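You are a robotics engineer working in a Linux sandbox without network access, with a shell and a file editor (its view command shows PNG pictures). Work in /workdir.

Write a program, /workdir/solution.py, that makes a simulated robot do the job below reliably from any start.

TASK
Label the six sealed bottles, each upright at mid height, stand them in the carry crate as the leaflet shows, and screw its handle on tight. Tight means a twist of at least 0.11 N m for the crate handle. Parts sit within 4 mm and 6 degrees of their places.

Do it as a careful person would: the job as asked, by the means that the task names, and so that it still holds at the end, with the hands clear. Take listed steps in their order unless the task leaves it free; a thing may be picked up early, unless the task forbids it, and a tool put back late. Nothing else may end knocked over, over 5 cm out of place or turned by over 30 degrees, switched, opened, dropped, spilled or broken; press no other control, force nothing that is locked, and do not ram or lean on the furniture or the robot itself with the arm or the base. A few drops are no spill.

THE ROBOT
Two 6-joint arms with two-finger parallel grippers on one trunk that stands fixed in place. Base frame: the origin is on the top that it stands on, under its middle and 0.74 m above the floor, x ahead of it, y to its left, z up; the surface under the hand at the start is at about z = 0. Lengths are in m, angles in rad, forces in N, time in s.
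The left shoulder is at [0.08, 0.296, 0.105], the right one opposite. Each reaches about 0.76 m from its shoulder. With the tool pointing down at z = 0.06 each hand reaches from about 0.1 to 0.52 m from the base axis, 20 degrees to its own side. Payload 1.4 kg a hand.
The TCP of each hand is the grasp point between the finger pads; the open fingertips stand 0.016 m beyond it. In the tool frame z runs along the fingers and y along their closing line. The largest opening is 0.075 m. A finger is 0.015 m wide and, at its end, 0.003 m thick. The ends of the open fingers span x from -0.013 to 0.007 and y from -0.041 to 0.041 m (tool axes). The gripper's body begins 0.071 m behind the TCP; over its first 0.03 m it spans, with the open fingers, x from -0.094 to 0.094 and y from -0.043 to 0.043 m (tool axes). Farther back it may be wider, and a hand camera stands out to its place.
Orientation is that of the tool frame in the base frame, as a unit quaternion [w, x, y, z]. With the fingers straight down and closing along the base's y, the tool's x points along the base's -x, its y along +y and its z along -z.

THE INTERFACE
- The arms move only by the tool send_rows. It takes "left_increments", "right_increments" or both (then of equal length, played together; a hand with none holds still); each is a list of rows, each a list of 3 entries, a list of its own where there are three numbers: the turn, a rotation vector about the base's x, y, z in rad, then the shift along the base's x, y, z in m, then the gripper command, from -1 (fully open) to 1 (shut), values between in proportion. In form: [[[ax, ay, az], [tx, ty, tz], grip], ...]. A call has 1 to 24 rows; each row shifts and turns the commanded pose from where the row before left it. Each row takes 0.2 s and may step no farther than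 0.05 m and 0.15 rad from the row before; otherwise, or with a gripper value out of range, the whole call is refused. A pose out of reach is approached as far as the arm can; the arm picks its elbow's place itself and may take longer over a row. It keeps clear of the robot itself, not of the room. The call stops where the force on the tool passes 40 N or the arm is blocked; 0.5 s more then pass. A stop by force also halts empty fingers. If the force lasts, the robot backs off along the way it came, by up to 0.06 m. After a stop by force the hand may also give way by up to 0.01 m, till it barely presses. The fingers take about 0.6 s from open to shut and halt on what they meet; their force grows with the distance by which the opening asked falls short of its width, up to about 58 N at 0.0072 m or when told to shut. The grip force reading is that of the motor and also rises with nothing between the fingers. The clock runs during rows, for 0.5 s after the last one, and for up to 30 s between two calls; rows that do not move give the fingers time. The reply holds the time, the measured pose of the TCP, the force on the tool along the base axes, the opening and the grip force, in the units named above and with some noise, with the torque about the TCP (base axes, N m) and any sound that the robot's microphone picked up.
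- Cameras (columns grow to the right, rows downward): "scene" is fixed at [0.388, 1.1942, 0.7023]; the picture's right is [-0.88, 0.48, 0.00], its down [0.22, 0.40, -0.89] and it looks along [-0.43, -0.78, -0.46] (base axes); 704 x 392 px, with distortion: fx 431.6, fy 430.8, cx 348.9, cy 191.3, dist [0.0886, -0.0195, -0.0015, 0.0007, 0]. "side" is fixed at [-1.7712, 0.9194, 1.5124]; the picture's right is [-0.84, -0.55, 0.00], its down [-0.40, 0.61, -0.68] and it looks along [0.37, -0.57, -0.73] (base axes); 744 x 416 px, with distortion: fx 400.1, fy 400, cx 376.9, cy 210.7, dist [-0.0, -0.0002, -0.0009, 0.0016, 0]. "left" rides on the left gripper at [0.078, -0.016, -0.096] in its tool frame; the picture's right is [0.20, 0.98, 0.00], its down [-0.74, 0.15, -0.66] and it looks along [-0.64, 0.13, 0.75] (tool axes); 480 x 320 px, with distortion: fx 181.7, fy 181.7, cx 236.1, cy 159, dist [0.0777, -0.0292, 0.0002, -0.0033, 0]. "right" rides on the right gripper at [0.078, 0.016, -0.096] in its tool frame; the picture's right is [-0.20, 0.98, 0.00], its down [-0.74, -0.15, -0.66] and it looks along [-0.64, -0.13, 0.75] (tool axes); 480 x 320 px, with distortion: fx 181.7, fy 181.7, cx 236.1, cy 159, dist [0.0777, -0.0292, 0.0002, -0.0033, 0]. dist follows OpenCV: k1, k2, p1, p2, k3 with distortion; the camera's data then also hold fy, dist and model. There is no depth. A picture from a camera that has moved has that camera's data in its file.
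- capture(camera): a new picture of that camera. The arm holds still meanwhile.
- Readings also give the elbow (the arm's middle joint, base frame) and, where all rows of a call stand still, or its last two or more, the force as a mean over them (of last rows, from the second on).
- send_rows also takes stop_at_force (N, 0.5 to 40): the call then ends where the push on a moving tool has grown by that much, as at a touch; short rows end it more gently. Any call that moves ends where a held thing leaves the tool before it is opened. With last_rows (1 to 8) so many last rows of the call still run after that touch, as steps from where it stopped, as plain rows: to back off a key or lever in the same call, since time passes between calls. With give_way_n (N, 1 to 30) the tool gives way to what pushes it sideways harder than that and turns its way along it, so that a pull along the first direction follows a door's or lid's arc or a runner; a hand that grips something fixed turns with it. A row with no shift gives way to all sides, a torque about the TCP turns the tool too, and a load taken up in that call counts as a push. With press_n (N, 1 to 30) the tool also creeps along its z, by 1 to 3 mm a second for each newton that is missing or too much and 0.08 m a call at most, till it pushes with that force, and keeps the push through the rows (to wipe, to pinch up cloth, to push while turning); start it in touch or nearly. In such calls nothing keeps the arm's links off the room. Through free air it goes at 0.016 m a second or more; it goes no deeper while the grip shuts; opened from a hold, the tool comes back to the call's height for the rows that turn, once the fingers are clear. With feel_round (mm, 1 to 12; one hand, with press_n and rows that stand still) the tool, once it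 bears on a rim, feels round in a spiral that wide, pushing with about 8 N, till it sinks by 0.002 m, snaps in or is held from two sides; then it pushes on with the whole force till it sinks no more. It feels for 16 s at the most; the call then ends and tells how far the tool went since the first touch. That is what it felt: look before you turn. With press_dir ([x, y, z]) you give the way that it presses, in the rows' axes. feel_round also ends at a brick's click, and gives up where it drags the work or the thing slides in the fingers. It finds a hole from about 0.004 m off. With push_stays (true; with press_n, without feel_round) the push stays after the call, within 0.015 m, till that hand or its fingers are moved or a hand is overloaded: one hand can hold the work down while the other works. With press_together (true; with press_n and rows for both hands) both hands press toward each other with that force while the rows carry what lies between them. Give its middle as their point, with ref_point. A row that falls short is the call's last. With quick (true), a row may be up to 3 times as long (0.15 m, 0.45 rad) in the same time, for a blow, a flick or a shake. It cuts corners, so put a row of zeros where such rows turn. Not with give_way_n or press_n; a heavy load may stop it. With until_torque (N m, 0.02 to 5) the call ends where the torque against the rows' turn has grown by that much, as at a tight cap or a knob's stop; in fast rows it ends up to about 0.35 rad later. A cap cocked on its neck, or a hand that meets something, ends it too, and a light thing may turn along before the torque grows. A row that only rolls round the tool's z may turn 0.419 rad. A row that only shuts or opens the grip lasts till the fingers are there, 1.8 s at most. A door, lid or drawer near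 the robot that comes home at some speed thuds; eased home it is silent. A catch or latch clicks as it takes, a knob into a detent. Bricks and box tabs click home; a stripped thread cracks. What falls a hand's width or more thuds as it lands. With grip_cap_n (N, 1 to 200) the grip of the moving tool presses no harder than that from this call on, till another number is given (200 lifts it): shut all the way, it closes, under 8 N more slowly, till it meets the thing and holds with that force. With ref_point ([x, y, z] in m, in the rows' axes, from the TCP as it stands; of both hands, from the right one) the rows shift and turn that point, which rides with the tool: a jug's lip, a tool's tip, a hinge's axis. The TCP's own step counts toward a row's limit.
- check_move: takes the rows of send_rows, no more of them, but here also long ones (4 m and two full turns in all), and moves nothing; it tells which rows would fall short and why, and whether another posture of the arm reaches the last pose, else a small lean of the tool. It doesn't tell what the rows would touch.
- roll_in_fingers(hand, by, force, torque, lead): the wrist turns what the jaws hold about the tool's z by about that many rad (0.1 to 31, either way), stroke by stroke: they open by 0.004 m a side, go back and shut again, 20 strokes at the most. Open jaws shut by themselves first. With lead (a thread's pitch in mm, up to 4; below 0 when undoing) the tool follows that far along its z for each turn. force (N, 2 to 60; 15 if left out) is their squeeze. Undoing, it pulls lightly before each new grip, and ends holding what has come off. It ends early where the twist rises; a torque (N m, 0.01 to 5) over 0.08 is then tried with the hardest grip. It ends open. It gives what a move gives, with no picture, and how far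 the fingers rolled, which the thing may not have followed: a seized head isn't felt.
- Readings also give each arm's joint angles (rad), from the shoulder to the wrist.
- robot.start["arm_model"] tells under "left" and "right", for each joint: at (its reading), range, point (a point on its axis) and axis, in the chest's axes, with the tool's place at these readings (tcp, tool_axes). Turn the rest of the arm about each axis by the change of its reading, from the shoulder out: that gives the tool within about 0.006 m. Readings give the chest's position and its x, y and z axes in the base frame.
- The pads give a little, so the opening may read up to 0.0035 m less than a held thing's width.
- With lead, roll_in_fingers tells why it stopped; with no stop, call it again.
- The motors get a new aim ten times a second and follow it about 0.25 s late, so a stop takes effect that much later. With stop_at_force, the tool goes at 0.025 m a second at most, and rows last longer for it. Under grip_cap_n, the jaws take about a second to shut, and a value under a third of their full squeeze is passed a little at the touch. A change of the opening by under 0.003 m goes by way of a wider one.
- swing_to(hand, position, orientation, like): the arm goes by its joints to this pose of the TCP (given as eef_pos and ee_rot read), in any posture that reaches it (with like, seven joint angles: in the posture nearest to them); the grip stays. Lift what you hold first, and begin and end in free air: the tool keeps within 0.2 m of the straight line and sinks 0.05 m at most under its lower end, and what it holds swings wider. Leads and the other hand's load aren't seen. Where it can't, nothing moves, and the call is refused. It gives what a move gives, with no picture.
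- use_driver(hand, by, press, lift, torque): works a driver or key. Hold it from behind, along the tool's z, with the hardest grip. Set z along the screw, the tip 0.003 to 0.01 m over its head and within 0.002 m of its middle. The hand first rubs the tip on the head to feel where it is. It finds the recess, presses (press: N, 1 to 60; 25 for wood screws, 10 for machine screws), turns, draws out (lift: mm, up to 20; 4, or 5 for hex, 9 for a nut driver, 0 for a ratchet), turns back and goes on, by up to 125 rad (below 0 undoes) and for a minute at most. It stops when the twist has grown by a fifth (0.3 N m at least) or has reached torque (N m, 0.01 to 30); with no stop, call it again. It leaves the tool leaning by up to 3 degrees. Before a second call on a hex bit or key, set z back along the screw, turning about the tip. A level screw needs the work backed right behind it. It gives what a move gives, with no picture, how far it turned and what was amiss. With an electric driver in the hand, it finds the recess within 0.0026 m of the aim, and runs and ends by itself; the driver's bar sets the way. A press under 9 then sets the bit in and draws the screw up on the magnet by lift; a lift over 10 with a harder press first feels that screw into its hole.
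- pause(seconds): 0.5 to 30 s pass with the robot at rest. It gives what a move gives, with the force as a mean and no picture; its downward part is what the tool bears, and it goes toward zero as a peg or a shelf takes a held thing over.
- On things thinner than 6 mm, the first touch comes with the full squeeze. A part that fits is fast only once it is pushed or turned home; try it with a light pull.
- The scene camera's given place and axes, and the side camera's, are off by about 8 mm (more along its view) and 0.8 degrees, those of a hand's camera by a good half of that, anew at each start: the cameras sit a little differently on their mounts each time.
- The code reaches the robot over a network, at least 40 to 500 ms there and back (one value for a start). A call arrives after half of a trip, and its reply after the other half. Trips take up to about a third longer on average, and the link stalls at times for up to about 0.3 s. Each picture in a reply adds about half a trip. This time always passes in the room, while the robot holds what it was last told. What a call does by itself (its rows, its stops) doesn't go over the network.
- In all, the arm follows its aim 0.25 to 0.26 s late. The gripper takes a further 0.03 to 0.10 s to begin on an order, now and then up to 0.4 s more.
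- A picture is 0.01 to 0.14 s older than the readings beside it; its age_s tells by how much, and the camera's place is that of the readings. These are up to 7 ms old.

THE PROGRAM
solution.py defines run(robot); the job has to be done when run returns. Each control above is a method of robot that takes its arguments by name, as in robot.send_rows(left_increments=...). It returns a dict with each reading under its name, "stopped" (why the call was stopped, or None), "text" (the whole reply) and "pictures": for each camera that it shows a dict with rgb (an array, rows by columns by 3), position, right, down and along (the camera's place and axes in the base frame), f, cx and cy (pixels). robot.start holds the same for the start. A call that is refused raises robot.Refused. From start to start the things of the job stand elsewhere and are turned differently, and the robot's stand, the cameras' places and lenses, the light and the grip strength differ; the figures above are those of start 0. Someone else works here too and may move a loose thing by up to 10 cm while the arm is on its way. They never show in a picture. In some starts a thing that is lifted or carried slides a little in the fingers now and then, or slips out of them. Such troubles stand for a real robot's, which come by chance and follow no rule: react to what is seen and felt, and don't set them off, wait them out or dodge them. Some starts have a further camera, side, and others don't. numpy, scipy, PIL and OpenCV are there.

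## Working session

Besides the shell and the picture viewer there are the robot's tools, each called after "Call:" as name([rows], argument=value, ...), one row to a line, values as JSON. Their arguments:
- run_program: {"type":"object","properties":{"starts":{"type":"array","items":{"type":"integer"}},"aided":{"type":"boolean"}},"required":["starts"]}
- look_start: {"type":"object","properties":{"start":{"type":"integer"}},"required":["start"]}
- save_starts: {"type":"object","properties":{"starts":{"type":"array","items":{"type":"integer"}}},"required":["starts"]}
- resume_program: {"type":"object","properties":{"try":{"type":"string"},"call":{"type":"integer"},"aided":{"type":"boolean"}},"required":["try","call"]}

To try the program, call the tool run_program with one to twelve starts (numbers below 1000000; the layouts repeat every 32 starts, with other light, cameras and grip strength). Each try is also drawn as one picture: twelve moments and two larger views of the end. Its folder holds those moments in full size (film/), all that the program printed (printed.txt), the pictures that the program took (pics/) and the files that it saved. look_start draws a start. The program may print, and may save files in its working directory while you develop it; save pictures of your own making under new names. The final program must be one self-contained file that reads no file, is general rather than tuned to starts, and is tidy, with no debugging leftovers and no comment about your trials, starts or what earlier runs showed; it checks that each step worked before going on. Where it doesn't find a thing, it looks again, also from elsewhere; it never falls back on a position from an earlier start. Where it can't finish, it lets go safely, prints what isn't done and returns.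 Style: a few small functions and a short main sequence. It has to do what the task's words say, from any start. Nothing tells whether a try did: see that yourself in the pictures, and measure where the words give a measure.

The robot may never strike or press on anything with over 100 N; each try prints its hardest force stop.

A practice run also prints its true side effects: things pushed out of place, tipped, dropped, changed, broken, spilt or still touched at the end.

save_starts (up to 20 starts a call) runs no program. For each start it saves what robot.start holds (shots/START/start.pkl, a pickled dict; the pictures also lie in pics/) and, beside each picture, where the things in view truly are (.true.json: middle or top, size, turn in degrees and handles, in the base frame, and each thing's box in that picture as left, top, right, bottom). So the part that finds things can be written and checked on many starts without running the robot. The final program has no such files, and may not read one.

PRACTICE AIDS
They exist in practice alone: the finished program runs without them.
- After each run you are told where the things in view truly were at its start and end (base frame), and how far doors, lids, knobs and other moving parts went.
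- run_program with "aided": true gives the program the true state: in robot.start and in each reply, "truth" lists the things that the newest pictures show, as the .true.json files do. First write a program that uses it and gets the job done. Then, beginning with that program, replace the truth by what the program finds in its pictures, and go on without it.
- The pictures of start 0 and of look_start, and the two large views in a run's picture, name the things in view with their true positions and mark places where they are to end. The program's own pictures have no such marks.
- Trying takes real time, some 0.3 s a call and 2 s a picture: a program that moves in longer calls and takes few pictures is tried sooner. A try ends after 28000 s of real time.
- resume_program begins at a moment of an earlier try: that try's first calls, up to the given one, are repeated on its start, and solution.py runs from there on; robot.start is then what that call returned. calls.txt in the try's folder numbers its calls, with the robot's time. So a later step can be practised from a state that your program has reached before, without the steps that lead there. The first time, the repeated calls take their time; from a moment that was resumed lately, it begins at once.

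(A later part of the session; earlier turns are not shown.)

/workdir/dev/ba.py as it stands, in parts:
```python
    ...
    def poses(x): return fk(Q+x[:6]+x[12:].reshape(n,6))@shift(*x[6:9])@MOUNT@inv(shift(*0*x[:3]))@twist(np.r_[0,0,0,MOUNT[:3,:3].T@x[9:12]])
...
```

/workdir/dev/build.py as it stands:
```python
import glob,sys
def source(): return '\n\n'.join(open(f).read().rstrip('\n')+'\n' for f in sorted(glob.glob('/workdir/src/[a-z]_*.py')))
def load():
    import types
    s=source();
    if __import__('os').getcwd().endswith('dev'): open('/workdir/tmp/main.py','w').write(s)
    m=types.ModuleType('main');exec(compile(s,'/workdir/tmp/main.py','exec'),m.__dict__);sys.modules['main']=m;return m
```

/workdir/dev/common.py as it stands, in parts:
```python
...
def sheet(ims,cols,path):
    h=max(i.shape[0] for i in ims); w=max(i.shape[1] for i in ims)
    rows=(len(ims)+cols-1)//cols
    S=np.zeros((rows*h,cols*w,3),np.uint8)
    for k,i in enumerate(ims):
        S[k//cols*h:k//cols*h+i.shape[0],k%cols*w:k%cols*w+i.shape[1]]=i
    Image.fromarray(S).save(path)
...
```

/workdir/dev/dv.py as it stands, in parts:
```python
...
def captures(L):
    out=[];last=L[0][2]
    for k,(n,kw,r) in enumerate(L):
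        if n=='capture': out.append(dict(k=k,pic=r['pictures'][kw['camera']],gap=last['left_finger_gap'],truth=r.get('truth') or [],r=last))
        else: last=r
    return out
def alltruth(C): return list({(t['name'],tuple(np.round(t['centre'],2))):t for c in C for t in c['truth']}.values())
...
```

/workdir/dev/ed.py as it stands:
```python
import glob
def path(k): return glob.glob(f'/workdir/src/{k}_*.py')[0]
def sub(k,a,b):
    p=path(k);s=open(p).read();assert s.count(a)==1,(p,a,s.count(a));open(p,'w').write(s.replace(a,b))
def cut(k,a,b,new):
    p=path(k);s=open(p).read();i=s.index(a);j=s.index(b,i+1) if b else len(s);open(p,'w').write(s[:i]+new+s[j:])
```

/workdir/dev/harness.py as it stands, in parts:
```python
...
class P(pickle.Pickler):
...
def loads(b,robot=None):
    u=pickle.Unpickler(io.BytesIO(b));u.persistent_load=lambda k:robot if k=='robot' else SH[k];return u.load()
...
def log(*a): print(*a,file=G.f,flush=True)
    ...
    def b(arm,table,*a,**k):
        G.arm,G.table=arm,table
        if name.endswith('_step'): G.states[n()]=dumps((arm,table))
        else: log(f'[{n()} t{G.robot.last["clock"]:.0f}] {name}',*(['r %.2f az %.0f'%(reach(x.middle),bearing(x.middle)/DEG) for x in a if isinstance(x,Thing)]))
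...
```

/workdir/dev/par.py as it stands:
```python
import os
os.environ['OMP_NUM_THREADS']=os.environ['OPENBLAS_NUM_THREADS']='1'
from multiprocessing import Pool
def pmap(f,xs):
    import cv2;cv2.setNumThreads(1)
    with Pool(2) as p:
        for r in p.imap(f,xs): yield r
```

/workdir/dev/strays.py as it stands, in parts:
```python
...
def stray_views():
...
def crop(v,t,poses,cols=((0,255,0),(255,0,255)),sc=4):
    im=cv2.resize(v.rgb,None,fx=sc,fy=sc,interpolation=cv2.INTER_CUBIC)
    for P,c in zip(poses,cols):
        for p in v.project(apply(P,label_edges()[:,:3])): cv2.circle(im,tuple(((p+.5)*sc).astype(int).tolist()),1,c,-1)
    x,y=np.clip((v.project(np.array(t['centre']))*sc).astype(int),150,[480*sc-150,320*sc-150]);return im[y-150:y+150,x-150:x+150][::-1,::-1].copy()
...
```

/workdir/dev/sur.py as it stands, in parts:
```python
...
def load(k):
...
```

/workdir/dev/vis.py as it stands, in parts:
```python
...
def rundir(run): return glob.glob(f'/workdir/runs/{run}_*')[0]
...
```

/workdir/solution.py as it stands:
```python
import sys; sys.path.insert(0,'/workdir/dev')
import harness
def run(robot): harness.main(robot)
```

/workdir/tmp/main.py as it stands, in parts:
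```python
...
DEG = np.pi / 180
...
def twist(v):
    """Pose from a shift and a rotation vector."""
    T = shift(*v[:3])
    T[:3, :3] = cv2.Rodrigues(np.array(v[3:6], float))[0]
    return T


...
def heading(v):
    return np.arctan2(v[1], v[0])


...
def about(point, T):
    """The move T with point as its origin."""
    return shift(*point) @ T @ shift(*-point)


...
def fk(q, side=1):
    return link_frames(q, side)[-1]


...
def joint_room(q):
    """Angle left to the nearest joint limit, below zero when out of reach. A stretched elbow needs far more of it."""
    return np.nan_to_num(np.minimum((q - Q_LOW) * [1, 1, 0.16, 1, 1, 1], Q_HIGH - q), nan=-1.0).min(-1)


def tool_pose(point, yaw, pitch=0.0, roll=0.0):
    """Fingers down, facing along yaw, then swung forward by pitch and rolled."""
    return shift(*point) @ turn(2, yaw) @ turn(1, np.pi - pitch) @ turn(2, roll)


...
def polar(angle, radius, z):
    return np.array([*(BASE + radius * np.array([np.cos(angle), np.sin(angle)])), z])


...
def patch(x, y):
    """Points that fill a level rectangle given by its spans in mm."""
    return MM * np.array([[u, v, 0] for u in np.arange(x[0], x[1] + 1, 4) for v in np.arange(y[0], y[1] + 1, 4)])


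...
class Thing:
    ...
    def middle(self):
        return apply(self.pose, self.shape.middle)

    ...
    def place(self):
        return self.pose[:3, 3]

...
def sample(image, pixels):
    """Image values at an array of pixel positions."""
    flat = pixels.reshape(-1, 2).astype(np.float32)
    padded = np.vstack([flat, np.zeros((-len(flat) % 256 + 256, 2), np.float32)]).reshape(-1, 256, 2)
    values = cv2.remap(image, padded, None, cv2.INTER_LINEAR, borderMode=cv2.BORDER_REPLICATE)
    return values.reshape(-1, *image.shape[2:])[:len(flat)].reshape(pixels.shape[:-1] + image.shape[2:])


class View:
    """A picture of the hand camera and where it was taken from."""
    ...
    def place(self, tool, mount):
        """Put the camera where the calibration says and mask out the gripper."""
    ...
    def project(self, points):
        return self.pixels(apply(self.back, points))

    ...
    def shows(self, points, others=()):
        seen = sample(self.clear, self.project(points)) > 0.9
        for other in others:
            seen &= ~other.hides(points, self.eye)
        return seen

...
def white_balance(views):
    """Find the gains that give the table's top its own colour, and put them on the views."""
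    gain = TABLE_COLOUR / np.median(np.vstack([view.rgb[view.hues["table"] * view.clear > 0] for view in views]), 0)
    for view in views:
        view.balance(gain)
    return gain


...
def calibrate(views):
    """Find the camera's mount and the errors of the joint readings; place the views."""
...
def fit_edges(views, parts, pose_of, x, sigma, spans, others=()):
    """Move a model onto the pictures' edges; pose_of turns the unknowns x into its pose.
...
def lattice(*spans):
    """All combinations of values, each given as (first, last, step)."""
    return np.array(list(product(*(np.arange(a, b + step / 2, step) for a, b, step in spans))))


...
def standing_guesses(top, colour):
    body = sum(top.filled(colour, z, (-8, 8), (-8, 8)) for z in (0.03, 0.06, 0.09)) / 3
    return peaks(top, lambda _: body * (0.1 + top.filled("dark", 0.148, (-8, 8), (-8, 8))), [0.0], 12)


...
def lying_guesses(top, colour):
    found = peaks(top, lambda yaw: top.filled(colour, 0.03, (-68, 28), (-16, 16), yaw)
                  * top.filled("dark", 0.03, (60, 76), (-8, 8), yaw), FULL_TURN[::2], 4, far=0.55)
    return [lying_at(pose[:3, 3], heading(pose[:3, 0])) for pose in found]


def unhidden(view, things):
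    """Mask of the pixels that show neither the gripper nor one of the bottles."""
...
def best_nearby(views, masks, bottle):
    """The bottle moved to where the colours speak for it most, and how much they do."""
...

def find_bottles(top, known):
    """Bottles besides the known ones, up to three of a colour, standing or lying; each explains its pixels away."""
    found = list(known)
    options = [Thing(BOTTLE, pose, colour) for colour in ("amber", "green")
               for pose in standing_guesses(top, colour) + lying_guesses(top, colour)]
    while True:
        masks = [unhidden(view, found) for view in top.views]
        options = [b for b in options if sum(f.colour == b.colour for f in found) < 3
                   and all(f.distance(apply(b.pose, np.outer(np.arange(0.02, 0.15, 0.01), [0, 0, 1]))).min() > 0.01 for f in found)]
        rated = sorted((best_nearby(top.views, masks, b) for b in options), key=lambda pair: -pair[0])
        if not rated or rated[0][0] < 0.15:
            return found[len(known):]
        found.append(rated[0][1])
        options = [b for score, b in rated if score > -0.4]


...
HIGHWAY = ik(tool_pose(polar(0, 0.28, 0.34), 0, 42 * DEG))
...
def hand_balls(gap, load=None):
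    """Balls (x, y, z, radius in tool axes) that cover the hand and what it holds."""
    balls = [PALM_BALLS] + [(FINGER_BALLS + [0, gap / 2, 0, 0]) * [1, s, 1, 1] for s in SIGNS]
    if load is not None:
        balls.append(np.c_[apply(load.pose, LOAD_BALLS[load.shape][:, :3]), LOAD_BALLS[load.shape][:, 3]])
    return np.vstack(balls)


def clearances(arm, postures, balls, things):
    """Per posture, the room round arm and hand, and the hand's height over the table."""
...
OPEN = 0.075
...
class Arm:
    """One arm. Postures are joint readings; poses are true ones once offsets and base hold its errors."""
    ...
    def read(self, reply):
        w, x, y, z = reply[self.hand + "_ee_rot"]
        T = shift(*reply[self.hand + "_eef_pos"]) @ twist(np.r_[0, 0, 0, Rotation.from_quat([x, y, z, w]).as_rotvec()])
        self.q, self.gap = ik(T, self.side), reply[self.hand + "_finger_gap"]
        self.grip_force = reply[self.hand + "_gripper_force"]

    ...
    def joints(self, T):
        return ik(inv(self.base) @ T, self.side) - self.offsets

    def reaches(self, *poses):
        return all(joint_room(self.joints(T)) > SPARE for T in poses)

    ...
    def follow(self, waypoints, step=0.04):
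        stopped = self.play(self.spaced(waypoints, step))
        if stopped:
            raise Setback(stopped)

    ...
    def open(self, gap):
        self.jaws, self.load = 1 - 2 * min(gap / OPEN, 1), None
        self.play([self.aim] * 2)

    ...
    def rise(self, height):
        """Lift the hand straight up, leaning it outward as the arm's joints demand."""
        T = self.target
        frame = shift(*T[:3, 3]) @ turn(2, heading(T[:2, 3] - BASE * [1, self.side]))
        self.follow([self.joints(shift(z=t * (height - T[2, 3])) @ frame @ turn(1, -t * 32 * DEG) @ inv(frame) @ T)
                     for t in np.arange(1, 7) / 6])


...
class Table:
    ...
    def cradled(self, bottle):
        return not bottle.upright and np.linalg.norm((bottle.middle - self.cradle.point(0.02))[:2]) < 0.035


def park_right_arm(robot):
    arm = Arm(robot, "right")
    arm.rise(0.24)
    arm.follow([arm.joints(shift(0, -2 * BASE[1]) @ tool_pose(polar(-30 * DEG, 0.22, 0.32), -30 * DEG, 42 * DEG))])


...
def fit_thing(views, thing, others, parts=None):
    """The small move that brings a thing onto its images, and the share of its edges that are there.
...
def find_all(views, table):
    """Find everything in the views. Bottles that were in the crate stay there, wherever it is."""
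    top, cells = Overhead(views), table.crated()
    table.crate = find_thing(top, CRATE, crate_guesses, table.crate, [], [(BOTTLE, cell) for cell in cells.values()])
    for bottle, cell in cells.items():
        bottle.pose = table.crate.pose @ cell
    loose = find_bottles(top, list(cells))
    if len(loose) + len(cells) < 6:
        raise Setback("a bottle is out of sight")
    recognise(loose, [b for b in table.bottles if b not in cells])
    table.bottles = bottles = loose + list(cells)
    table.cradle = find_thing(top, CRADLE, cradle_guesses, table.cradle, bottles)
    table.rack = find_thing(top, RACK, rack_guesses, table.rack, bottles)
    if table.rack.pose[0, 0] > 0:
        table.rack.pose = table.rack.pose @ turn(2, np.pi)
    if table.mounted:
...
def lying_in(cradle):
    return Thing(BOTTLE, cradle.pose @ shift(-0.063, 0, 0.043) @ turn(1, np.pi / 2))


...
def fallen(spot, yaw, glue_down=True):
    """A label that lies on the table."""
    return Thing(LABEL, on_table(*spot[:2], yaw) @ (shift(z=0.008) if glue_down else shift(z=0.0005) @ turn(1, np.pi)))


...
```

```bash
cd /workdir/dev; cat > /tmp/e1.py <<'E'
from ed import *
sub('d','''def find_bottles(top, known):
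    """Bottles besides the known ones, up to three of a colour, standing or lying; each explains its pixels away."""
    found = list(known)
    options = [Thing(BOTTLE, pose, colour) for colour in ("amber", "green")
               for pose in standing_guesses(top, colour) + lying_guesses(top, colour)]
''','''def find_bottles(top, known, likely):
    """Bottles besides the known ones, up to three of a colour, standing, lying or at one of some likely poses.

    Each one found explains its pixels away.
    """
    found = list(known)
    options = [Thing(BOTTLE, pose, colour) for colour in ("amber", "green")
               for pose in standing_guesses(top, colour) + lying_guesses(top, colour) + likely]
''')
sub('f',"    loose = find_bottles(top, list(cells))\n","""    likely = [b.pose for b in table.bottles if b not in cells] + ([lying_in(table.cradle).pose] if table.cradle else [])
    loose = find_bottles(top, list(cells), likely)
""")
E
PYTHONPATH=. python /tmp/e1.py; cat > resv.py <<'E'
"""resv.py run start... : every later survey of a run again, from the state before it"""
from show import *
import re,glob
M=harness.M
def later(run,s):
    d=rundir(run,s);L=pickle.load(open(d+'/rec.pkl','rb'));st,notes,base=pickle.load(open(d+'/states.pkl','rb'));C=captures(L)
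    for n in map(int,re.findall(r'\[(\d+) t\d+\] survey\n   offsets',open(d+'/log.txt').read())):
        ks=[k for k in st if k<=n]
        if not ks or n-max(ks)>40: continue
        arm,table=harness.loads(st[max(ks)]);cs=[c for c in C if c['k']>n][:19]
        f=f'/workdir/tmp/rv_{run}_{s}_{n}.pkl';V=[View(c['pic'],c['gap']) for c in cs];white_balance(V)
        if not os.path.exists(f): m=calibrate(V)[1];pickle.dump((m,[v.tool for v in V]),open(f,'wb'))
        m,tools=pickle.load(open(f,'rb'))
        for v,t in zip(V,tools): v.place(t,m)
        yield n,V,table,alltruth(cs)
if __name__=='__main__':
    bn=M.best_nearby;fb=M.find_bottles
    def find_bottles(top,known,likely):
        r=fb(top,known,likely)
        print('  ',[(b.colour[0],(1000*b.middle).astype(int).tolist(),round(bn(top.views,[unhidden(v,[o for o in r+known if o is not b]) for v in top.views],b)[0],2)) for b in r]);return r
    M.find_bottles=find_bottles
    for s in sys.argv[2:]:
        for n,V,table,T in later(int(sys.argv[1]),s):
            print(s,n);M.find_all(V,table);print('   slots',len(table.slots),'strays',[(1000*l.place).astype(int) for l in table.strays],[b.labelled for b in table.bottles])
E
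python resv.py 43 400032 400055 700040 800047 2>&1 | sed 's/np.float64//g'
```

```text
400032 87
   [('g', [283, 363, 78], (0.83)), ('a', [456, 260, 78], (0.82)), ('g', [455, 364, 78], (0.78)), ('a', [275, 199, 78], (0.75)), ('g', [3, 140, 78], (0.56)), ('a', [551, 476, 26], (0.34))]
   slots 4 strays [] [False, False, False, False, False, True]
400055 264
   [('a', [372, 168, 78], (0.8)), ('g', [206, 0, 43], (0.63)), ('g', [276, 374, 78], (0.56)), ('a', [263, 278, 78], (0.48)), ('g', [416, 248, 78], (0.76)), ('a', [353, 284, 78], (0.46))]
   slots 2 strays [array([128, -44,   8])] [False, False, True, True, False, True]
400055 319
   [('a', [368, 168, 78], (0.79)), ('g', [203, 16, 43], (0.6)), ('g', [275, 372, 78], (0.55)), ('a', [264, 276, 78], (0.46)), ('g', [409, 251, 78], (0.79)), ('a', [348, 284, 78], (0.47))]
   slots 2 strays [array([128, -48,   8])] [False, False, True, True, False, True]
400055 384
   [('a', [368, 168, 78], (0.81)), ('g', [204, 10, 43], (0.61)), ('g', [275, 372, 78], (0.56)), ('a', [260, 276, 78], (0.46)), ('g', [416, 248, 78], (0.77)), ('a', [349, 283, 78], (0.49))]
   slots 2 strays [array([107,  64,   8])] [False, False, True, True, False, True]
700040 162
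   [('g', [264, 492, 78], (0.78)), ('a', [439, 405, 78], (0.82)), ('a', [273, 375, 78], (0.72)), ('g', [340, 447, 78], (0.81)), ('g', [504, 536, 78], (0.75)), ('a', [87, 99, 78], (0.5))]
   slots 4 strays [] [True, False, False, False, False, True]
700040 411
   [('g', [256, 233, 43], (0.77)), ('g', [263, 493, 78], (0.76)), ('g', [86, 544, 78], (0.76)), ('a', [148, 35, 78], (0.59)), ('a', [87, 95, 78], (0.53)), ('a', [184, 540, 78], (0.48))]
   slots 1 strays [] [False, True, True, True, True, True]
700040 461
   [('g', [264, 496, 78], (0.77)), ('g', [257, 239, 43], (0.75)), ('g', [87, 536, 78], (0.74)), ('a', [148, 35, 78], (0.57)), ('a', [90, 95, 78], (0.51)), ('a', [187, 542, 78], (0.47))]
   slots 1 strays [] [True, False, True, True, True, True]
700040 509
   [('g', [265, 494, 78], (0.77)), ('g', [88, 536, 78], (0.75)), ('g', [253, 233, 43], (0.71)), ('a', [148, 35, 78], (0.6)), ('a', [87, 95, 78], (0.53)), ('a', [182, 538, 78], (0.47))]
   slots 1 strays [] [True, True, False, True, True, True]
800047 372
   [('g', [209, 465, 78], (0.66)), ('g', [36, 518, 78], (0.65)), ('a', [136, 528, 78], (0.53)), ('a', [300, 447, 78], (0.53)), ('a', [288, 364, 78], (0.49)), ('g', [205, 229, 43], (0.46))]
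   slots 0 strays [] [True, True, True, True, True, False]
```

```bash
cd /workdir/runs; grep -h "fit bottle views 19" 03[6-9]*/log.txt 04*/log.txt | sed 's/.*hits //' | awk '{print}' | sort -n | head -24 | cut -c1-70; cd ../dev; python - <<'E'
from resv import *
for n,V,table,T in later(43,'400032'):
    b=next(b for b in table.bottles if table.cradled(b));masks=[v.clear for v in V]
    print(M.best_nearby(V,masks,b)[0],M.fit_thing(V,b,[])[1])
    ims=[]
    for v in V:
        p=v.project(b.middle)
        if v.shows(b.middle[None])[0]:
            x,y=np.clip(p.astype(int),60,[420,260]);c=v.rgb[y-60:y+60,x-60:x+60]
            h=np.dstack([v.hues[k] for k in('amber','dark','table')])[y-60:y+60,x-60:x+60]*255
            ims.append(cv2.resize(np.vstack([c,h.astype(np.uint8)]),None,fx=2,fy=2))
    sheet(ims,6,'/workdir/tmp/a.png')
E
```

```text
0.07 err [ 0.8 -8.3] z 79.0 tilt 0 yaw -1.1/-118.0
0.09 
0.11 err [ 1.1 -6. ] z 79.0 tilt 0 yaw 4.1/-118.0
0.11 err [ 5.8 -9.1] z 79.0 tilt 0 yaw 2.2/-118.0
0.13 err [  6.1 -10.6] z 79.0 tilt 0 yaw 2.0/-118.0
0.13 err [177.6 328. ] z 83.0 tilt 0 yaw -25.7/-6.0
0.14 err [176.6 328.1] z 83.0 tilt 0 yaw 156.5/-6.0
0.16 err [-8.4 -4.8] z 43.0 tilt 90 yaw 100.2/180.0
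0.16 err [-94.8 358.3] z 83.0 tilt 0 yaw 151.2/-31.0
0.17 err [ 1.4 -6.6] z 79.0 tilt 0 yaw 1.7/-118.0
0.17 err [170.8 316.1] z 83.0 tilt 0 yaw -15.0/-6.0
0.18 err [ 3.6 -5.7] z 79.0 tilt 0 yaw 0.0/-65.0
0.18 err [-2.1 -5.4] z 79.0 tilt 0 yaw -0.0/95.0
0.19 err [  2.8 -11.6] z 43.0 tilt 90 yaw -92.3/180.0
0.19 err [-0.5 -3.5] z 79.0 tilt 0 yaw 2.2/-118.0
0.21 err [  2.8 -27.1] z 43.0 tilt 89 yaw -75.0/-174.0
0.21 err [-1.7  3.9] z 25.0 tilt 90 yaw 92.8/2.0
0.21 err [-11.5 -20.5] z 43.0 tilt 89 yaw -87.2/-174.0
0.21 err [9.7 1.2] z 43.0 tilt 90 yaw 90.6/-1.0
0.22 err [-10.9 -16. ] z 43.0 tilt 89 yaw -107.6/-174.0
0.22 err [-13.5 -15.7] z 79.0 tilt 0 yaw -0.0/95.0
0.22 err [14.8 -5.3] z 79.0 tilt 0 yaw -0.0/141.0
0.23 err [ 8.3 -1.5] z 43.0 tilt 90 yaw -89.6/0.0
0.23 err [10.5  1. ] z 43.0 tilt 90 yaw 90.9/-1.0
0.2945890451027947 0.47706422018348627
```

View /workdir/tmp/a.png

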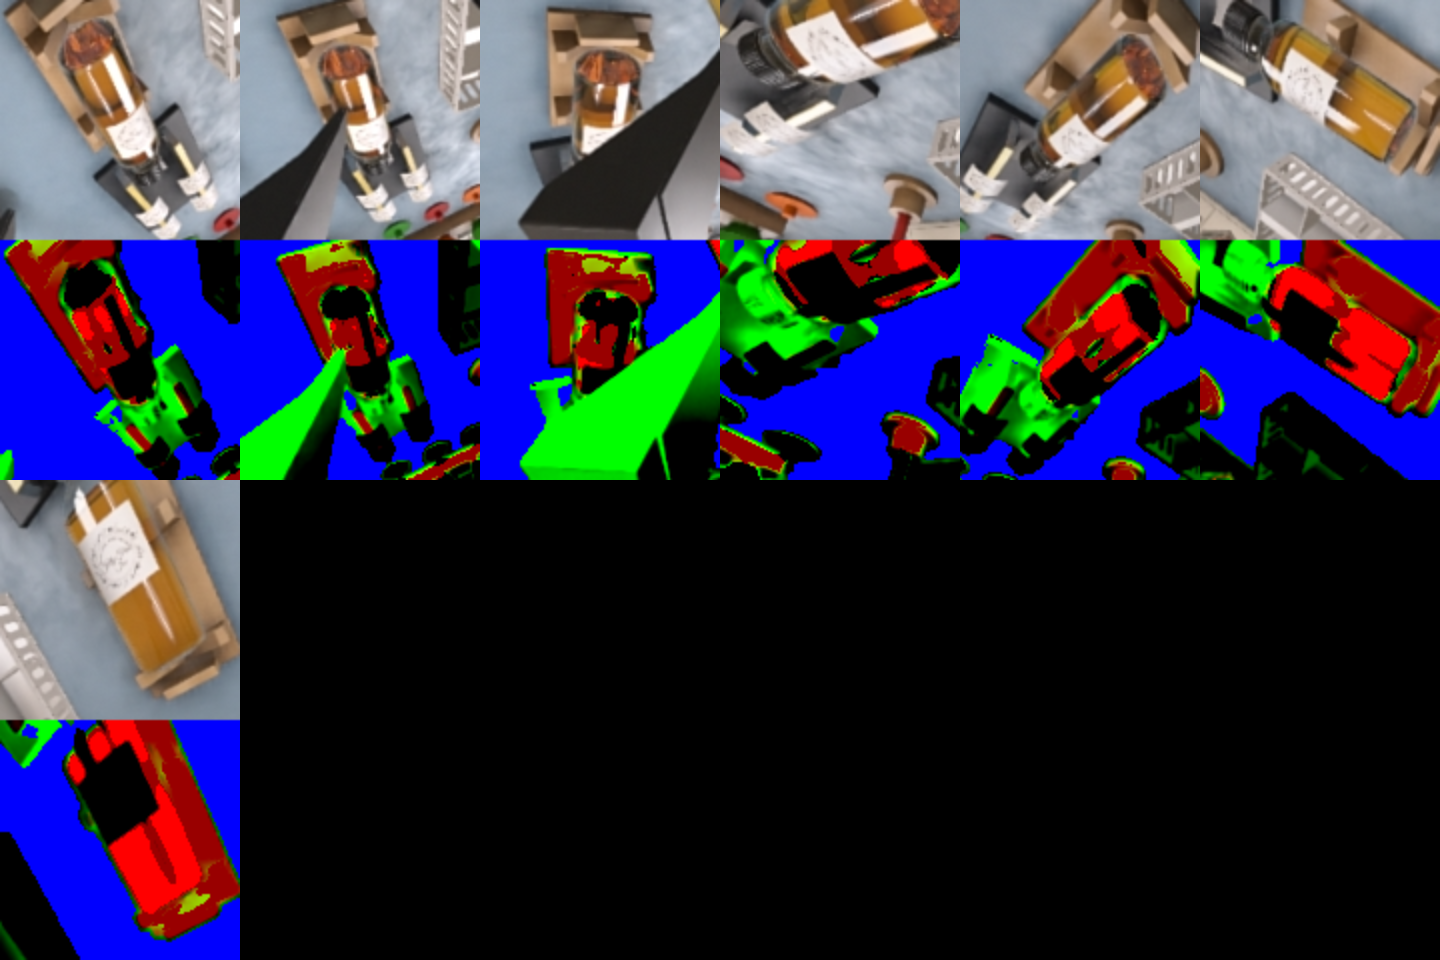

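```bash
cd /workdir/dev; cat > /tmp/e1.py <<'E'
from ed import *
sub('d','''        found.append(rated[0][1])
''','''        rivals = [pair for pair in rated[:4] if pair[0] > max(0.15, rated[0][0] - 0.25)] if rated[0][0] < 0.5 else []
        found.append(max(rivals, key=lambda pair: pair[0] + fit_thing(top.views, pair[1], found)[1], default=rated[0])[1])
''')
sub('d',"    Each one found explains its pixels away.\n","    Each one found explains its pixels away. Where the colours leave a doubt, the edges decide.\n")
E
PYTHONPATH=. python /tmp/e1.py; python resv.py 43 400032 2>&1 | sed 's/np.float64//g'; cat dry.py; ls ../tmp/sv_* | wc -l; cat evaldet.py | head -30
```

```text
400032 87
   [('g', [283, 363, 78], (0.83)), ('a', [456, 260, 78], (0.82)), ('g', [455, 364, 78], (0.76)), ('a', [275, 199, 78], (0.75)), ('g', [3, 140, 78], (0.56)), ('a', [204, 7, 43], (0.29))]
   slots 4 strays [] [False, False, False, False, False, True]
from par import *
from dv import *
import sys,traceback
LAY=pickle.load(open('../tmp/layouts.pkl','rb'))
def mktable(k):
    s,T=LAY[k];t=Table();t.crate=Thing(CRATE,tpose(named(T,'carry crate')[0]))
    c=named(T,'bottle cradle');t.cradle=Thing(CRADLE,tpose(c[0]))
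    lb=named(T,'sticky label');t.rack=Thing(RACK,tpose(dict(centre=np.mean([l['centre'] for l in lb],0),yaw=lb[0]['yaw'])))
    t.handle=Thing(HANDLE,tpose(named(T,'crate handle')[0])@shift(z=.01));t.stand=Thing(STAND,on_table(*t.handle.place[:2]))
    rng=np.random.default_rng(k);cols=list(rng.permutation(['amber']*3+['green']*3))
    for b,c in zip(named(T,'sealed bottle'),cols):
        if b['centre'][2]>.05: P=on_table(*b['centre'][:2])
        else: P=shift(*b['centre'])@turn(2,(b['yaw']+CAPDIR.get((k,round(b['centre'][0],2)),90))*DEG)@turn(1,np.pi/2)@shift(z=-.0785)
        t.bottles.append(Thing(BOTTLE,P,c))
    lf=[t.crate.place[0]+.21,t.crate.place[1]];ymax=max(b.middle[1] for b in t.bottles)+.04
    X,Y=GRID[...,0],GRID[...,1];bare=(X>-.04)&(X<.56)&(Y<max(ymax,.45))&(Y>t.rack.place[1]-.06)&~((X>lf[0]-.097)&(abs(Y-lf[1])<.21))
    t.bare=cv2.distanceTransform(bare.astype(np.uint8),cv2.DIST_L2,5)*CELL
    return t
CAPDIR={(31,.23):-90,(19,.25):-90}
class Fake(Arm):
    def __init__(s,table):
        s.side=1;s.offsets=np.zeros(6);s.base=np.eye(4);s.mount=MOUNT;s.load=None;s.q=s.aim=ik(tool_pose(polar(0,.28,.34),0,42*DEG));s.gap=.075;s.jaws=-1;s.rows=0;s.table=table;s.moment=s.force=0;s.looks=0
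    def play(s,postures,**o):
        P=np.array(postures)
        if joint_room(P).min()<.005: raise Setback('out of reach %s'%np.round(P[joint_room(P).argmin()],2))
        T=fk(np.vstack([s.aim,P]))
        for m,w in map(step_between,T,T[1:]): assert np.linalg.norm(m)<.05 and np.linalg.norm(w)<.15,'row too long'
        s.q=s.aim=P[-1];s.rows+=len(P)
        if s.jaws<1: s.gap=(1-s.jaws)*OPEN/2
    def take(s,load,width,force,way,step=.008): load.way,load.gap,load.first,load.width=[s.target,*way],s.gap,load.pose,width;s.jaws=1.;s.gap=width;s.load=load;s.glide(*way,step=step)
    def look(s): s.looks+=1
M.locate=lambda *a,**k:np.eye(4)
M.check_load=lambda *a:np.eye(4);M.check_handle=lambda *a:True
Fake.grip_force=0;M.find_bar=lambda *a:None
def fsink(arm,hover,depth):
    arm.play([arm.joints(shift(z=-t*depth)@hover) for t in (.3,.6,1)]);return {.022:.0145,.028:.012,.033:.025,.017:.0155,.013:-.001}[depth]
Fake.sink=fsink
M.emblems=lambda *a:[1]
def rl(view,near,emblem):
    r=STRAY['rng'];STRAY['n']+=1;return fallen(near,r.uniform(-3,3),STRAY['n']>1 or os.environ['STRAY']=='down')
M.read_label=rl;STRAY={}
tb0=M.turn_bar
def ftb(arm,entry,angle):
    r=tb0(arm,entry,angle);arm.turned=getattr(arm,'turned',0)+angle-20*DEG;return arm.turned>6*np.pi
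M.turn_bar=ftb
def fl(views,bottle,others,move=None):
    if not bottle.upright: bottle.pose=bottle.pose@turn(2,np.arctan2(bottle.pose[2,1],bottle.pose[2,0]))
    bottle.spin_known=True;return .075
M.find_label=fl
M.print=lambda *a:None
def one(k):
    t0=time.time();log=[]
    try:
        t=mktable(k);arm=Fake(t)
        for nm,c in(('pick_up','p'),('raise_up','r'),('lay_in_cradle','L'),('set_label','S'),('inspect_label','i'),('shift_label','s'),('turn_over','o'),('stand_down','d'),('put_in_crate','C'),('carry_level','K'),('mount_handle','H'),('tighten','t'),('pivot_handle','g')):
            f=ORIG.setdefault(nm,getattr(M,nm))
            setattr(M,nm,(lambda f,c:lambda *a,**kw:(log.append(c),f(*a,**kw))[1])(f,c))
        n=0
        if os.environ.get('H'):
            t.slots=[]
            for b,c in zip(t.bottles,CELLS): b.pose=t.crate.pose@c;b.labelled=True
        if OFF: arm.offsets=np.random.default_rng(k+100*OFF).uniform(-1,1,6)*[.5,.5,2.5,2.5,3,4]*DEG;arm.base=base_error(arm.offsets)
        while M.labelling_step(arm,t) or (not os.environ.get('P1') and (M.crating_step(arm,t) or hasattr(M,'handle_step') and M.handle_step(arm,t))):
            n+=1
            if os.environ.get('STRAY') and not STRAY.get(k) and len(t.slots)==int(os.environ.get('LEFT',5)) and any(t.cradled(b) and not b.labelled for b in t.bottles) and not t.unpressed:
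                STRAY.update({k:1,'rng':np.random.default_rng(k),'n':0});t.slots.pop();t.strays=[fallen(t.cradle.point(.012,-.075) if t.cradle.place[0]>.22 else t.cradle.point(.125,-.02),0)]
            if os.environ.get('STRAY') and STRAY.get(k) and not t.strays and t.unpressed: break
            if n>(30 if os.environ.get('STRAY') else 75): raise Setback('loop')
        r='ok'
    except Exception as e:
        tb=traceback.extract_tb(e.__traceback__);r=repr(e)+' @'+'>'.join(f.name for f in tb[1:] if f.name!='<lambda>')
        if not isinstance(e,Setback): r+=':%d'%tb[-1].lineno
    return '%2d %s %s %.0fs'%(k,''.join(log).replace('pLSrd','*').replace('pC','C').replace('pd'*5,'#').replace('g'*10,'G'),r,time.time()-t0)
ORIG={};OFF=int(os.environ.get('OFF',0))
if __name__=='__main__':
    for l in pmap(one,[int(a) for a in sys.argv[1:]] or sorted(LAY)): print(l,flush=True)
127
from par import *
from dv import *
import sys
def err(P,t,dy,sym):
    d=np.hypot(*(P[:2,3]-t['centre'][:2]));a=((heading(P[:3,0])/DEG-t['yaw']-dy+sym/2)%sym-sym/2);return d,a
def one(s):
    t00=time.time();V,T,off,mount=sviews(s);t0=time.time();top=Overhead(V);o=f'{s}'
    lb=named(T,'sticky label');rk=dict(centre=np.mean([t['centre'] for t in lb],0),yaw=lb[0]['yaw'])
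    for nm,f,t,sym,sh in[] if os.environ.get('B') else [('R',rack_guesses,[rk],180,RACK),('H',handle_guesses,named(T,'crate handle'),180,HANDLE),('K',crate_guesses,named(T,'carry crate'),180,CRATE),('C',cradle_guesses,named(T,'bottle cradle'),360,CRADLE)]:
        G=f(top);d,a=err(G[0],t[0],0,sym);o+=' %s %.0f %.0f'%(nm,d*1000,a)+('!!' if d>.02 or abs(a)>15 else '')
    t1=time.time();B=named(T,'sealed bottle');G=find_bottles(top)
    ok=lambda b:min(np.linalg.norm(b.point(z=.0785)-t['centre']) for t in B)*1000
    o+='|'+' '.join('%.0f%s(%.0f)'%(b.score*100,'L' if b.pose[2,2]<.5 else '',ok(b)) for b in G)+' nx %.0f'%(G[-1].next*100)
    return o+' %.0f+%.0f+%.0fs'%(t0-t00,t1-t0,time.time()-t1)
for l in pmap(one,[int(a) for a in sys.argv[1:]] or list(SV)): print(l)
```

```bash
cd /workdir/dev; python - <<'E'
import pickle,numpy as np,glob,re
for d in sorted(glob.glob('/workdir/runs/043_*')):
    L=pickle.load(open(d+'/rec.pkl','rb'));t=open(d+'/log.txt').read();o=[]
    for m in re.finditer(r'\[(\d+) t\d+\] press_label',t):
        k0=int(m.group(1));ks=[k for k in range(k0+3,k0+9) if L[k][0]!='capture'];k=min(ks,key=lambda k:L[k][2]['left_eef_pos'][2]);r=L[k][2]
        o.append('z%.0f F%.0f'%(1000*r['left_eef_pos'][2],r['left_ft_force'][2]))
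    print(d[-6:],*o,sep=' | ')
    o=[]
    for m in re.finditer(r'\[(\d+) t\d+\] press_label',t):
        k=int(m.group(1))-2;r=L[k][2];l=min((x for x in r.get('truth',[]) if x['name']=='sticky label'),key=lambda x:np.linalg.norm(np.subtract(x['centre'],r['left_eef_pos'])))
        o.append('z%.0f F%.0f lab%.0f'%(1000*r['left_eef_pos'][2],r['left_ft_force'][2],1000*l['centre'][2]))
    print('  drop',*o,sep=' | ')
E
```

```text
400032 | z86 F14
  drop | z79 F4 lab74
400055 | z87 F14 | z87 F15 | z86 F14 | z87 F15
  drop | z81 F8 lab81 | z84 F12 lab81 | z82 F6 lab74 | z82 F9 lab80
400063 | z83 F21 | z83 F21 | z82 F19 | z83 F18 | z83 F20 | z83 F21
  drop | z78 F4 lab76 | z76 F2 lab76 | z75 F4 lab74 | z76 F2 lab75 | z76 F2 lab73 | z77 F2 lab72
700040 | z83 F17 | z83 F16 | z83 F16 | z82 F16 | z83 F16
  drop | z77 F1 lab74 | z78 F2 lab77 | z78 F1 lab75 | z78 F1 lab75 | z77 F3 lab76
800047 | z82 F20 | z83 F21 | z82 F20 | z82 F20 | z82 F19 | z82 F21Traceback (most recent call last):
  File "<stdin>", line 10, in <module>
  File "<stdin>", line 10, in <lambda>
KeyError: 'left_eef_pos'
```

```bash
cd /workdir/dev; cat > /tmp/t1.py <<'E'
from strays import *
from copy import copy
def fit(view,label,boost,sz,st,spans=(9,6,4,3,2,1.5,1.5)):
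    v=copy(view);v.smooth=boost*view.smooth-(boost-1)*view.smooth.mean(2,keepdims=True)
    return M.fit_edges([v],[(LABEL,np.eye(4))],lambda x:about(label.middle,twist(x))@label.pose,np.zeros(6),[.01,.01,sz,st,st,.2],spans)
SV=stray_views()
def spot_of(view,near):
    steps = MM * lattice((-60, 60, 2), (-60, 60, 2), (0, 0, 1))
    paper = sample(view.hues["white"] * view.clear, view.project(near + steps[:, None] + patch((-16, 16), (-16, 16)))).mean(1)
    return near + steps[np.argmax(paper - 3 * np.linalg.norm(steps, axis=1))],paper.max()
for boost,sz,st in ((1,.006,.1),(3,.006,.1),(5,.006,.1),(4,.005,.04),(4,.005,.2)):
    ims=[];print(boost,sz,st)
    for name,v,t,e in SV:
        spot,pm=spot_of(v,np.array(t['centre'])+[.004,-.004,0]);R=[]
        for yaw in HALF_TURN[::3]:
            P,h=fit(v,M.fallen(spot,yaw,False),boost,sz,st);d=abs((heading(P[:3,0])/DEG-t['yaw']+90)%180-90);R.append((h,d,P))
        g=max((r for r in R if r[1]<45),key=lambda r:r[0]);b=max((r for r in R if r[1]>=45),key=lambda r:r[0])
        print('  %s %.2f/%.2f d%.0f z%.0f t%.0f'%(name[-3:],g[0],b[0],g[1],1000*g[2][2,3],np.arccos(g[2][2,2])/DEG),end='');ims.append(txt(crop(v,t,[g[2],b[2]]),name))
    print()
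sheet(ims,4,'/workdir/tmp/a.png')
E
PYTHONPATH=$PYTHONPATH:. python /tmp/t1.py; grep -n "read\|strays" ../runs/043_start700040/log.txt | cut -c1-140; sed -n '/^\[450/,/^\[459/p' ../runs/043_start700040/log.txt | grep -v "views 19" | cut -c1-150 | head -30
```

```text
1 0.006 0.1
  305 0.75/0.45 d0 z7 t179  307 0.80/0.40 d1 z7 t178  361 0.78/0.48 d0 z6 t179  363 0.73/0.45 d0 z7 t180  381 0.75/0.32 d0 z6 t179  425 0.80/0.47 d1 z6 t179  355 0.45/0.40 d10 z-2 t174  398 0.45/0.40 d8 z-2 t174
3 0.006 0.1
  305 0.78/0.43 d0 z7 t179  307 0.82/0.35 d1 z7 t178  361 0.80/0.45 d0 z6 t178  363 0.78/0.37 d0 z7 t180  381 0.73/0.33 d0 z6 t179  425 0.83/0.43 d1 z6 t179  355 0.43/0.43 d8 z-2 t173  398 0.47/0.38 d9 z-3 t174
5 0.006 0.1
  305 0.77/0.50 d1 z7 t179  307 0.78/0.33 d1 z7 t178  361 0.78/0.45 d0 z6 t179  363 0.82/0.33 d0 z7 t180  381 0.77/0.32 d0 z6 t179  425 0.82/0.48 d1 z6 t179  355 0.38/0.40 d2 z-1 t175  398 0.42/0.38 d8 z-2 t174
4 0.005 0.04
  305 0.73/0.40 d0 z7 t179  307 0.78/0.35 d0 z6 t179  361 0.78/0.43 d0 z6 t179  363 0.78/0.32 d0 z7 t180  381 0.73/0.32 d0 z6 t179  425 0.83/0.38 d1 z5 t179  355 0.35/0.32 d12 z-2 t179  398 0.30/0.32 d8 z-1 t179
4 0.005 0.2
  305 0.78/0.47 d0 z7 t178  307 0.78/0.35 d1 z7 t178  361 0.80/0.42 d0 z6 t178  363 0.77/0.32 d0 z7 t179  381 0.75/0.33 d0 z6 t179  425 0.83/0.43 d1 z6 t179  355 0.53/0.38 d4 z1 t166  398 0.62/0.32 d1 z3 t165
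19:   slots 6 strays [] False
104:   slots 4 strays [] False
239:   slots 1 strays [] False
269:   slots 1 strays [] False
299:   slots 1 strays [] False
```

```bash
cd /workdir/dev; cat > probe.py <<'E'
import harness,pickle
from harness import *
def body(robot):
    M.park_right_arm(robot);arm=Arm(robot,'left');arm.rise(.24);rng=np.random.default_rng(0);out=[]
    arm.follow([HIGHWAY+[.6,0,0,0,0,0]])
    poses=[tool_pose(polar(az*DEG,r,.022),az*DEG,p*DEG) for az in(-80,-45,20) for r in(.21,.23,.25,.27) for p in(43,35)]
    B=hand_balls(.058)
    while len(poses)<190:
        az=rng.uniform(-100,100)*DEG;T=tool_pose(polar(az,rng.uniform(.1,.42),rng.choice([.022,.05,.08,.15])),az+rng.uniform(-130,130)*DEG,rng.uniform(-80,82)*DEG if rng.random()<.5 else rng.uniform(-10,45)*DEG)
        if arm.reaches(T):
            c,h=clearances(arm,[arm.joints(T)],B,[])
            if 0<c[0]<.05 and h[0]>0: poses.append(T)
    for T in poses:
        q=arm.joints(T)
        if not joint_room(q)>0: continue
        mid=HIGHWAY+[q[0],0,0,0,0,0];P=fk(np.vstack([np.linspace(arm.aim,mid,4),np.linspace(mid,q,9)[1:]]))
        rows=[[w.tolist(),m.tolist(),1-2*.058/OPEN] for m,w in map(step_between,P,P[1:])]
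        try: r=robot.check_move(left_increments=rows)['text']
        except robot.Refused as e: r='REFUSED '+str(e)
        out.append((q,r))
    pickle.dump(out,open('probe.pkl','wb'))
E
printf "import sys; sys.path.insert(0,'/workdir/dev')\nimport harness,probe\ndef run(robot): harness.main(robot,probe.body)\n" > /workdir/solution.py
```

```text
(no output)
```

Call:
run_program(starts=[400055], aided=true)

```text
start 400055: the program ran to its end; ended at 50 s after 196 calls; force stops 0; side effects: none; picture: runs/044_start400055/film.png
truly, at the start (base frame, m): carry crate middle [0.345, -0.018, 0.031], turned 179.0 degrees; sealed bottle middle [0.089, 0.111, 0.079], turned 18.0 degrees; sticky label middle [0.232, -0.139, 0.042], turned -175.0 degrees; sealed bottle middle [0.183, 0.194, 0.079], turned 40.0 degrees; sealed bottle middle [0.368, 0.169, 0.079], turned 37.0 degrees; sticky label middle [0.242, -0.249, 0.042], turned -175.0 degrees; sealed bottle middle [0.27, 0.2, 0.079], turned -9.0 degrees; sticky label middle [0.298, -0.133, 0.042], turned -175.0 degrees; sealed bottle middle [0.281, 0.354, 0.079], turned 134.0 degrees; sticky label middle [0.303, -0.188, 0.042], turned -175.0 degrees; sealed bottle middle [0.409, 0.251, 0.079], turned 179.0 degrees; sticky label middle [0.308, -0.243, 0.042], turned -175.0 degrees; crate handle middle [0.398, -0.169, 0.088], turned -98.0 degrees; funnel lid middle [0.386, -0.363, 0.013], turned -90.0 degrees; funnel lid middle [0.298, -0.363, 0.013], turned -90.0 degrees; handle stand middle [0.398, -0.169, 0.02], turned -98.0 degrees
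truly, at the end (base frame, m): carry crate middle [0.345, -0.018, 0.031], turned 179.0 degrees; sealed bottle middle [0.089, 0.111, 0.079], turned 18.0 degrees; sticky label middle [0.232, -0.139, 0.042], turned -175.0 degrees; sealed bottle middle [0.183, 0.194, 0.079], turned 40.0 degrees; sticky label middle [0.237, -0.194, 0.042], turned -175.0 degrees; sealed bottle middle [0.368, 0.169, 0.079], turned 37.0 degrees; sticky label middle [0.242, -0.249, 0.042], turned -175.0 degrees; sealed bottle middle [0.27, 0.2, 0.079], turned -9.0 degrees; sticky label middle [0.298, -0.133, 0.042], turned -175.0 degrees; sealed bottle middle [0.281, 0.354, 0.079], turned 134.0 degrees; sticky label middle [0.303, -0.188, 0.042], turned -175.0 degrees; sealed bottle middle [0.409, 0.251, 0.079], turned 179.0 degrees; sticky label middle [0.308, -0.243, 0.042], turned -175.0 degrees; crate handle middle [0.398, -0.169, 0.088], turned -98.0 degrees; filling funnel middle [0.21, -0.453, 0.041], turned -90.0 degrees; filling funnel middle [0.298, -0.453, 0.041], turned -90.0 degrees
KeyError('clock') call 194
```

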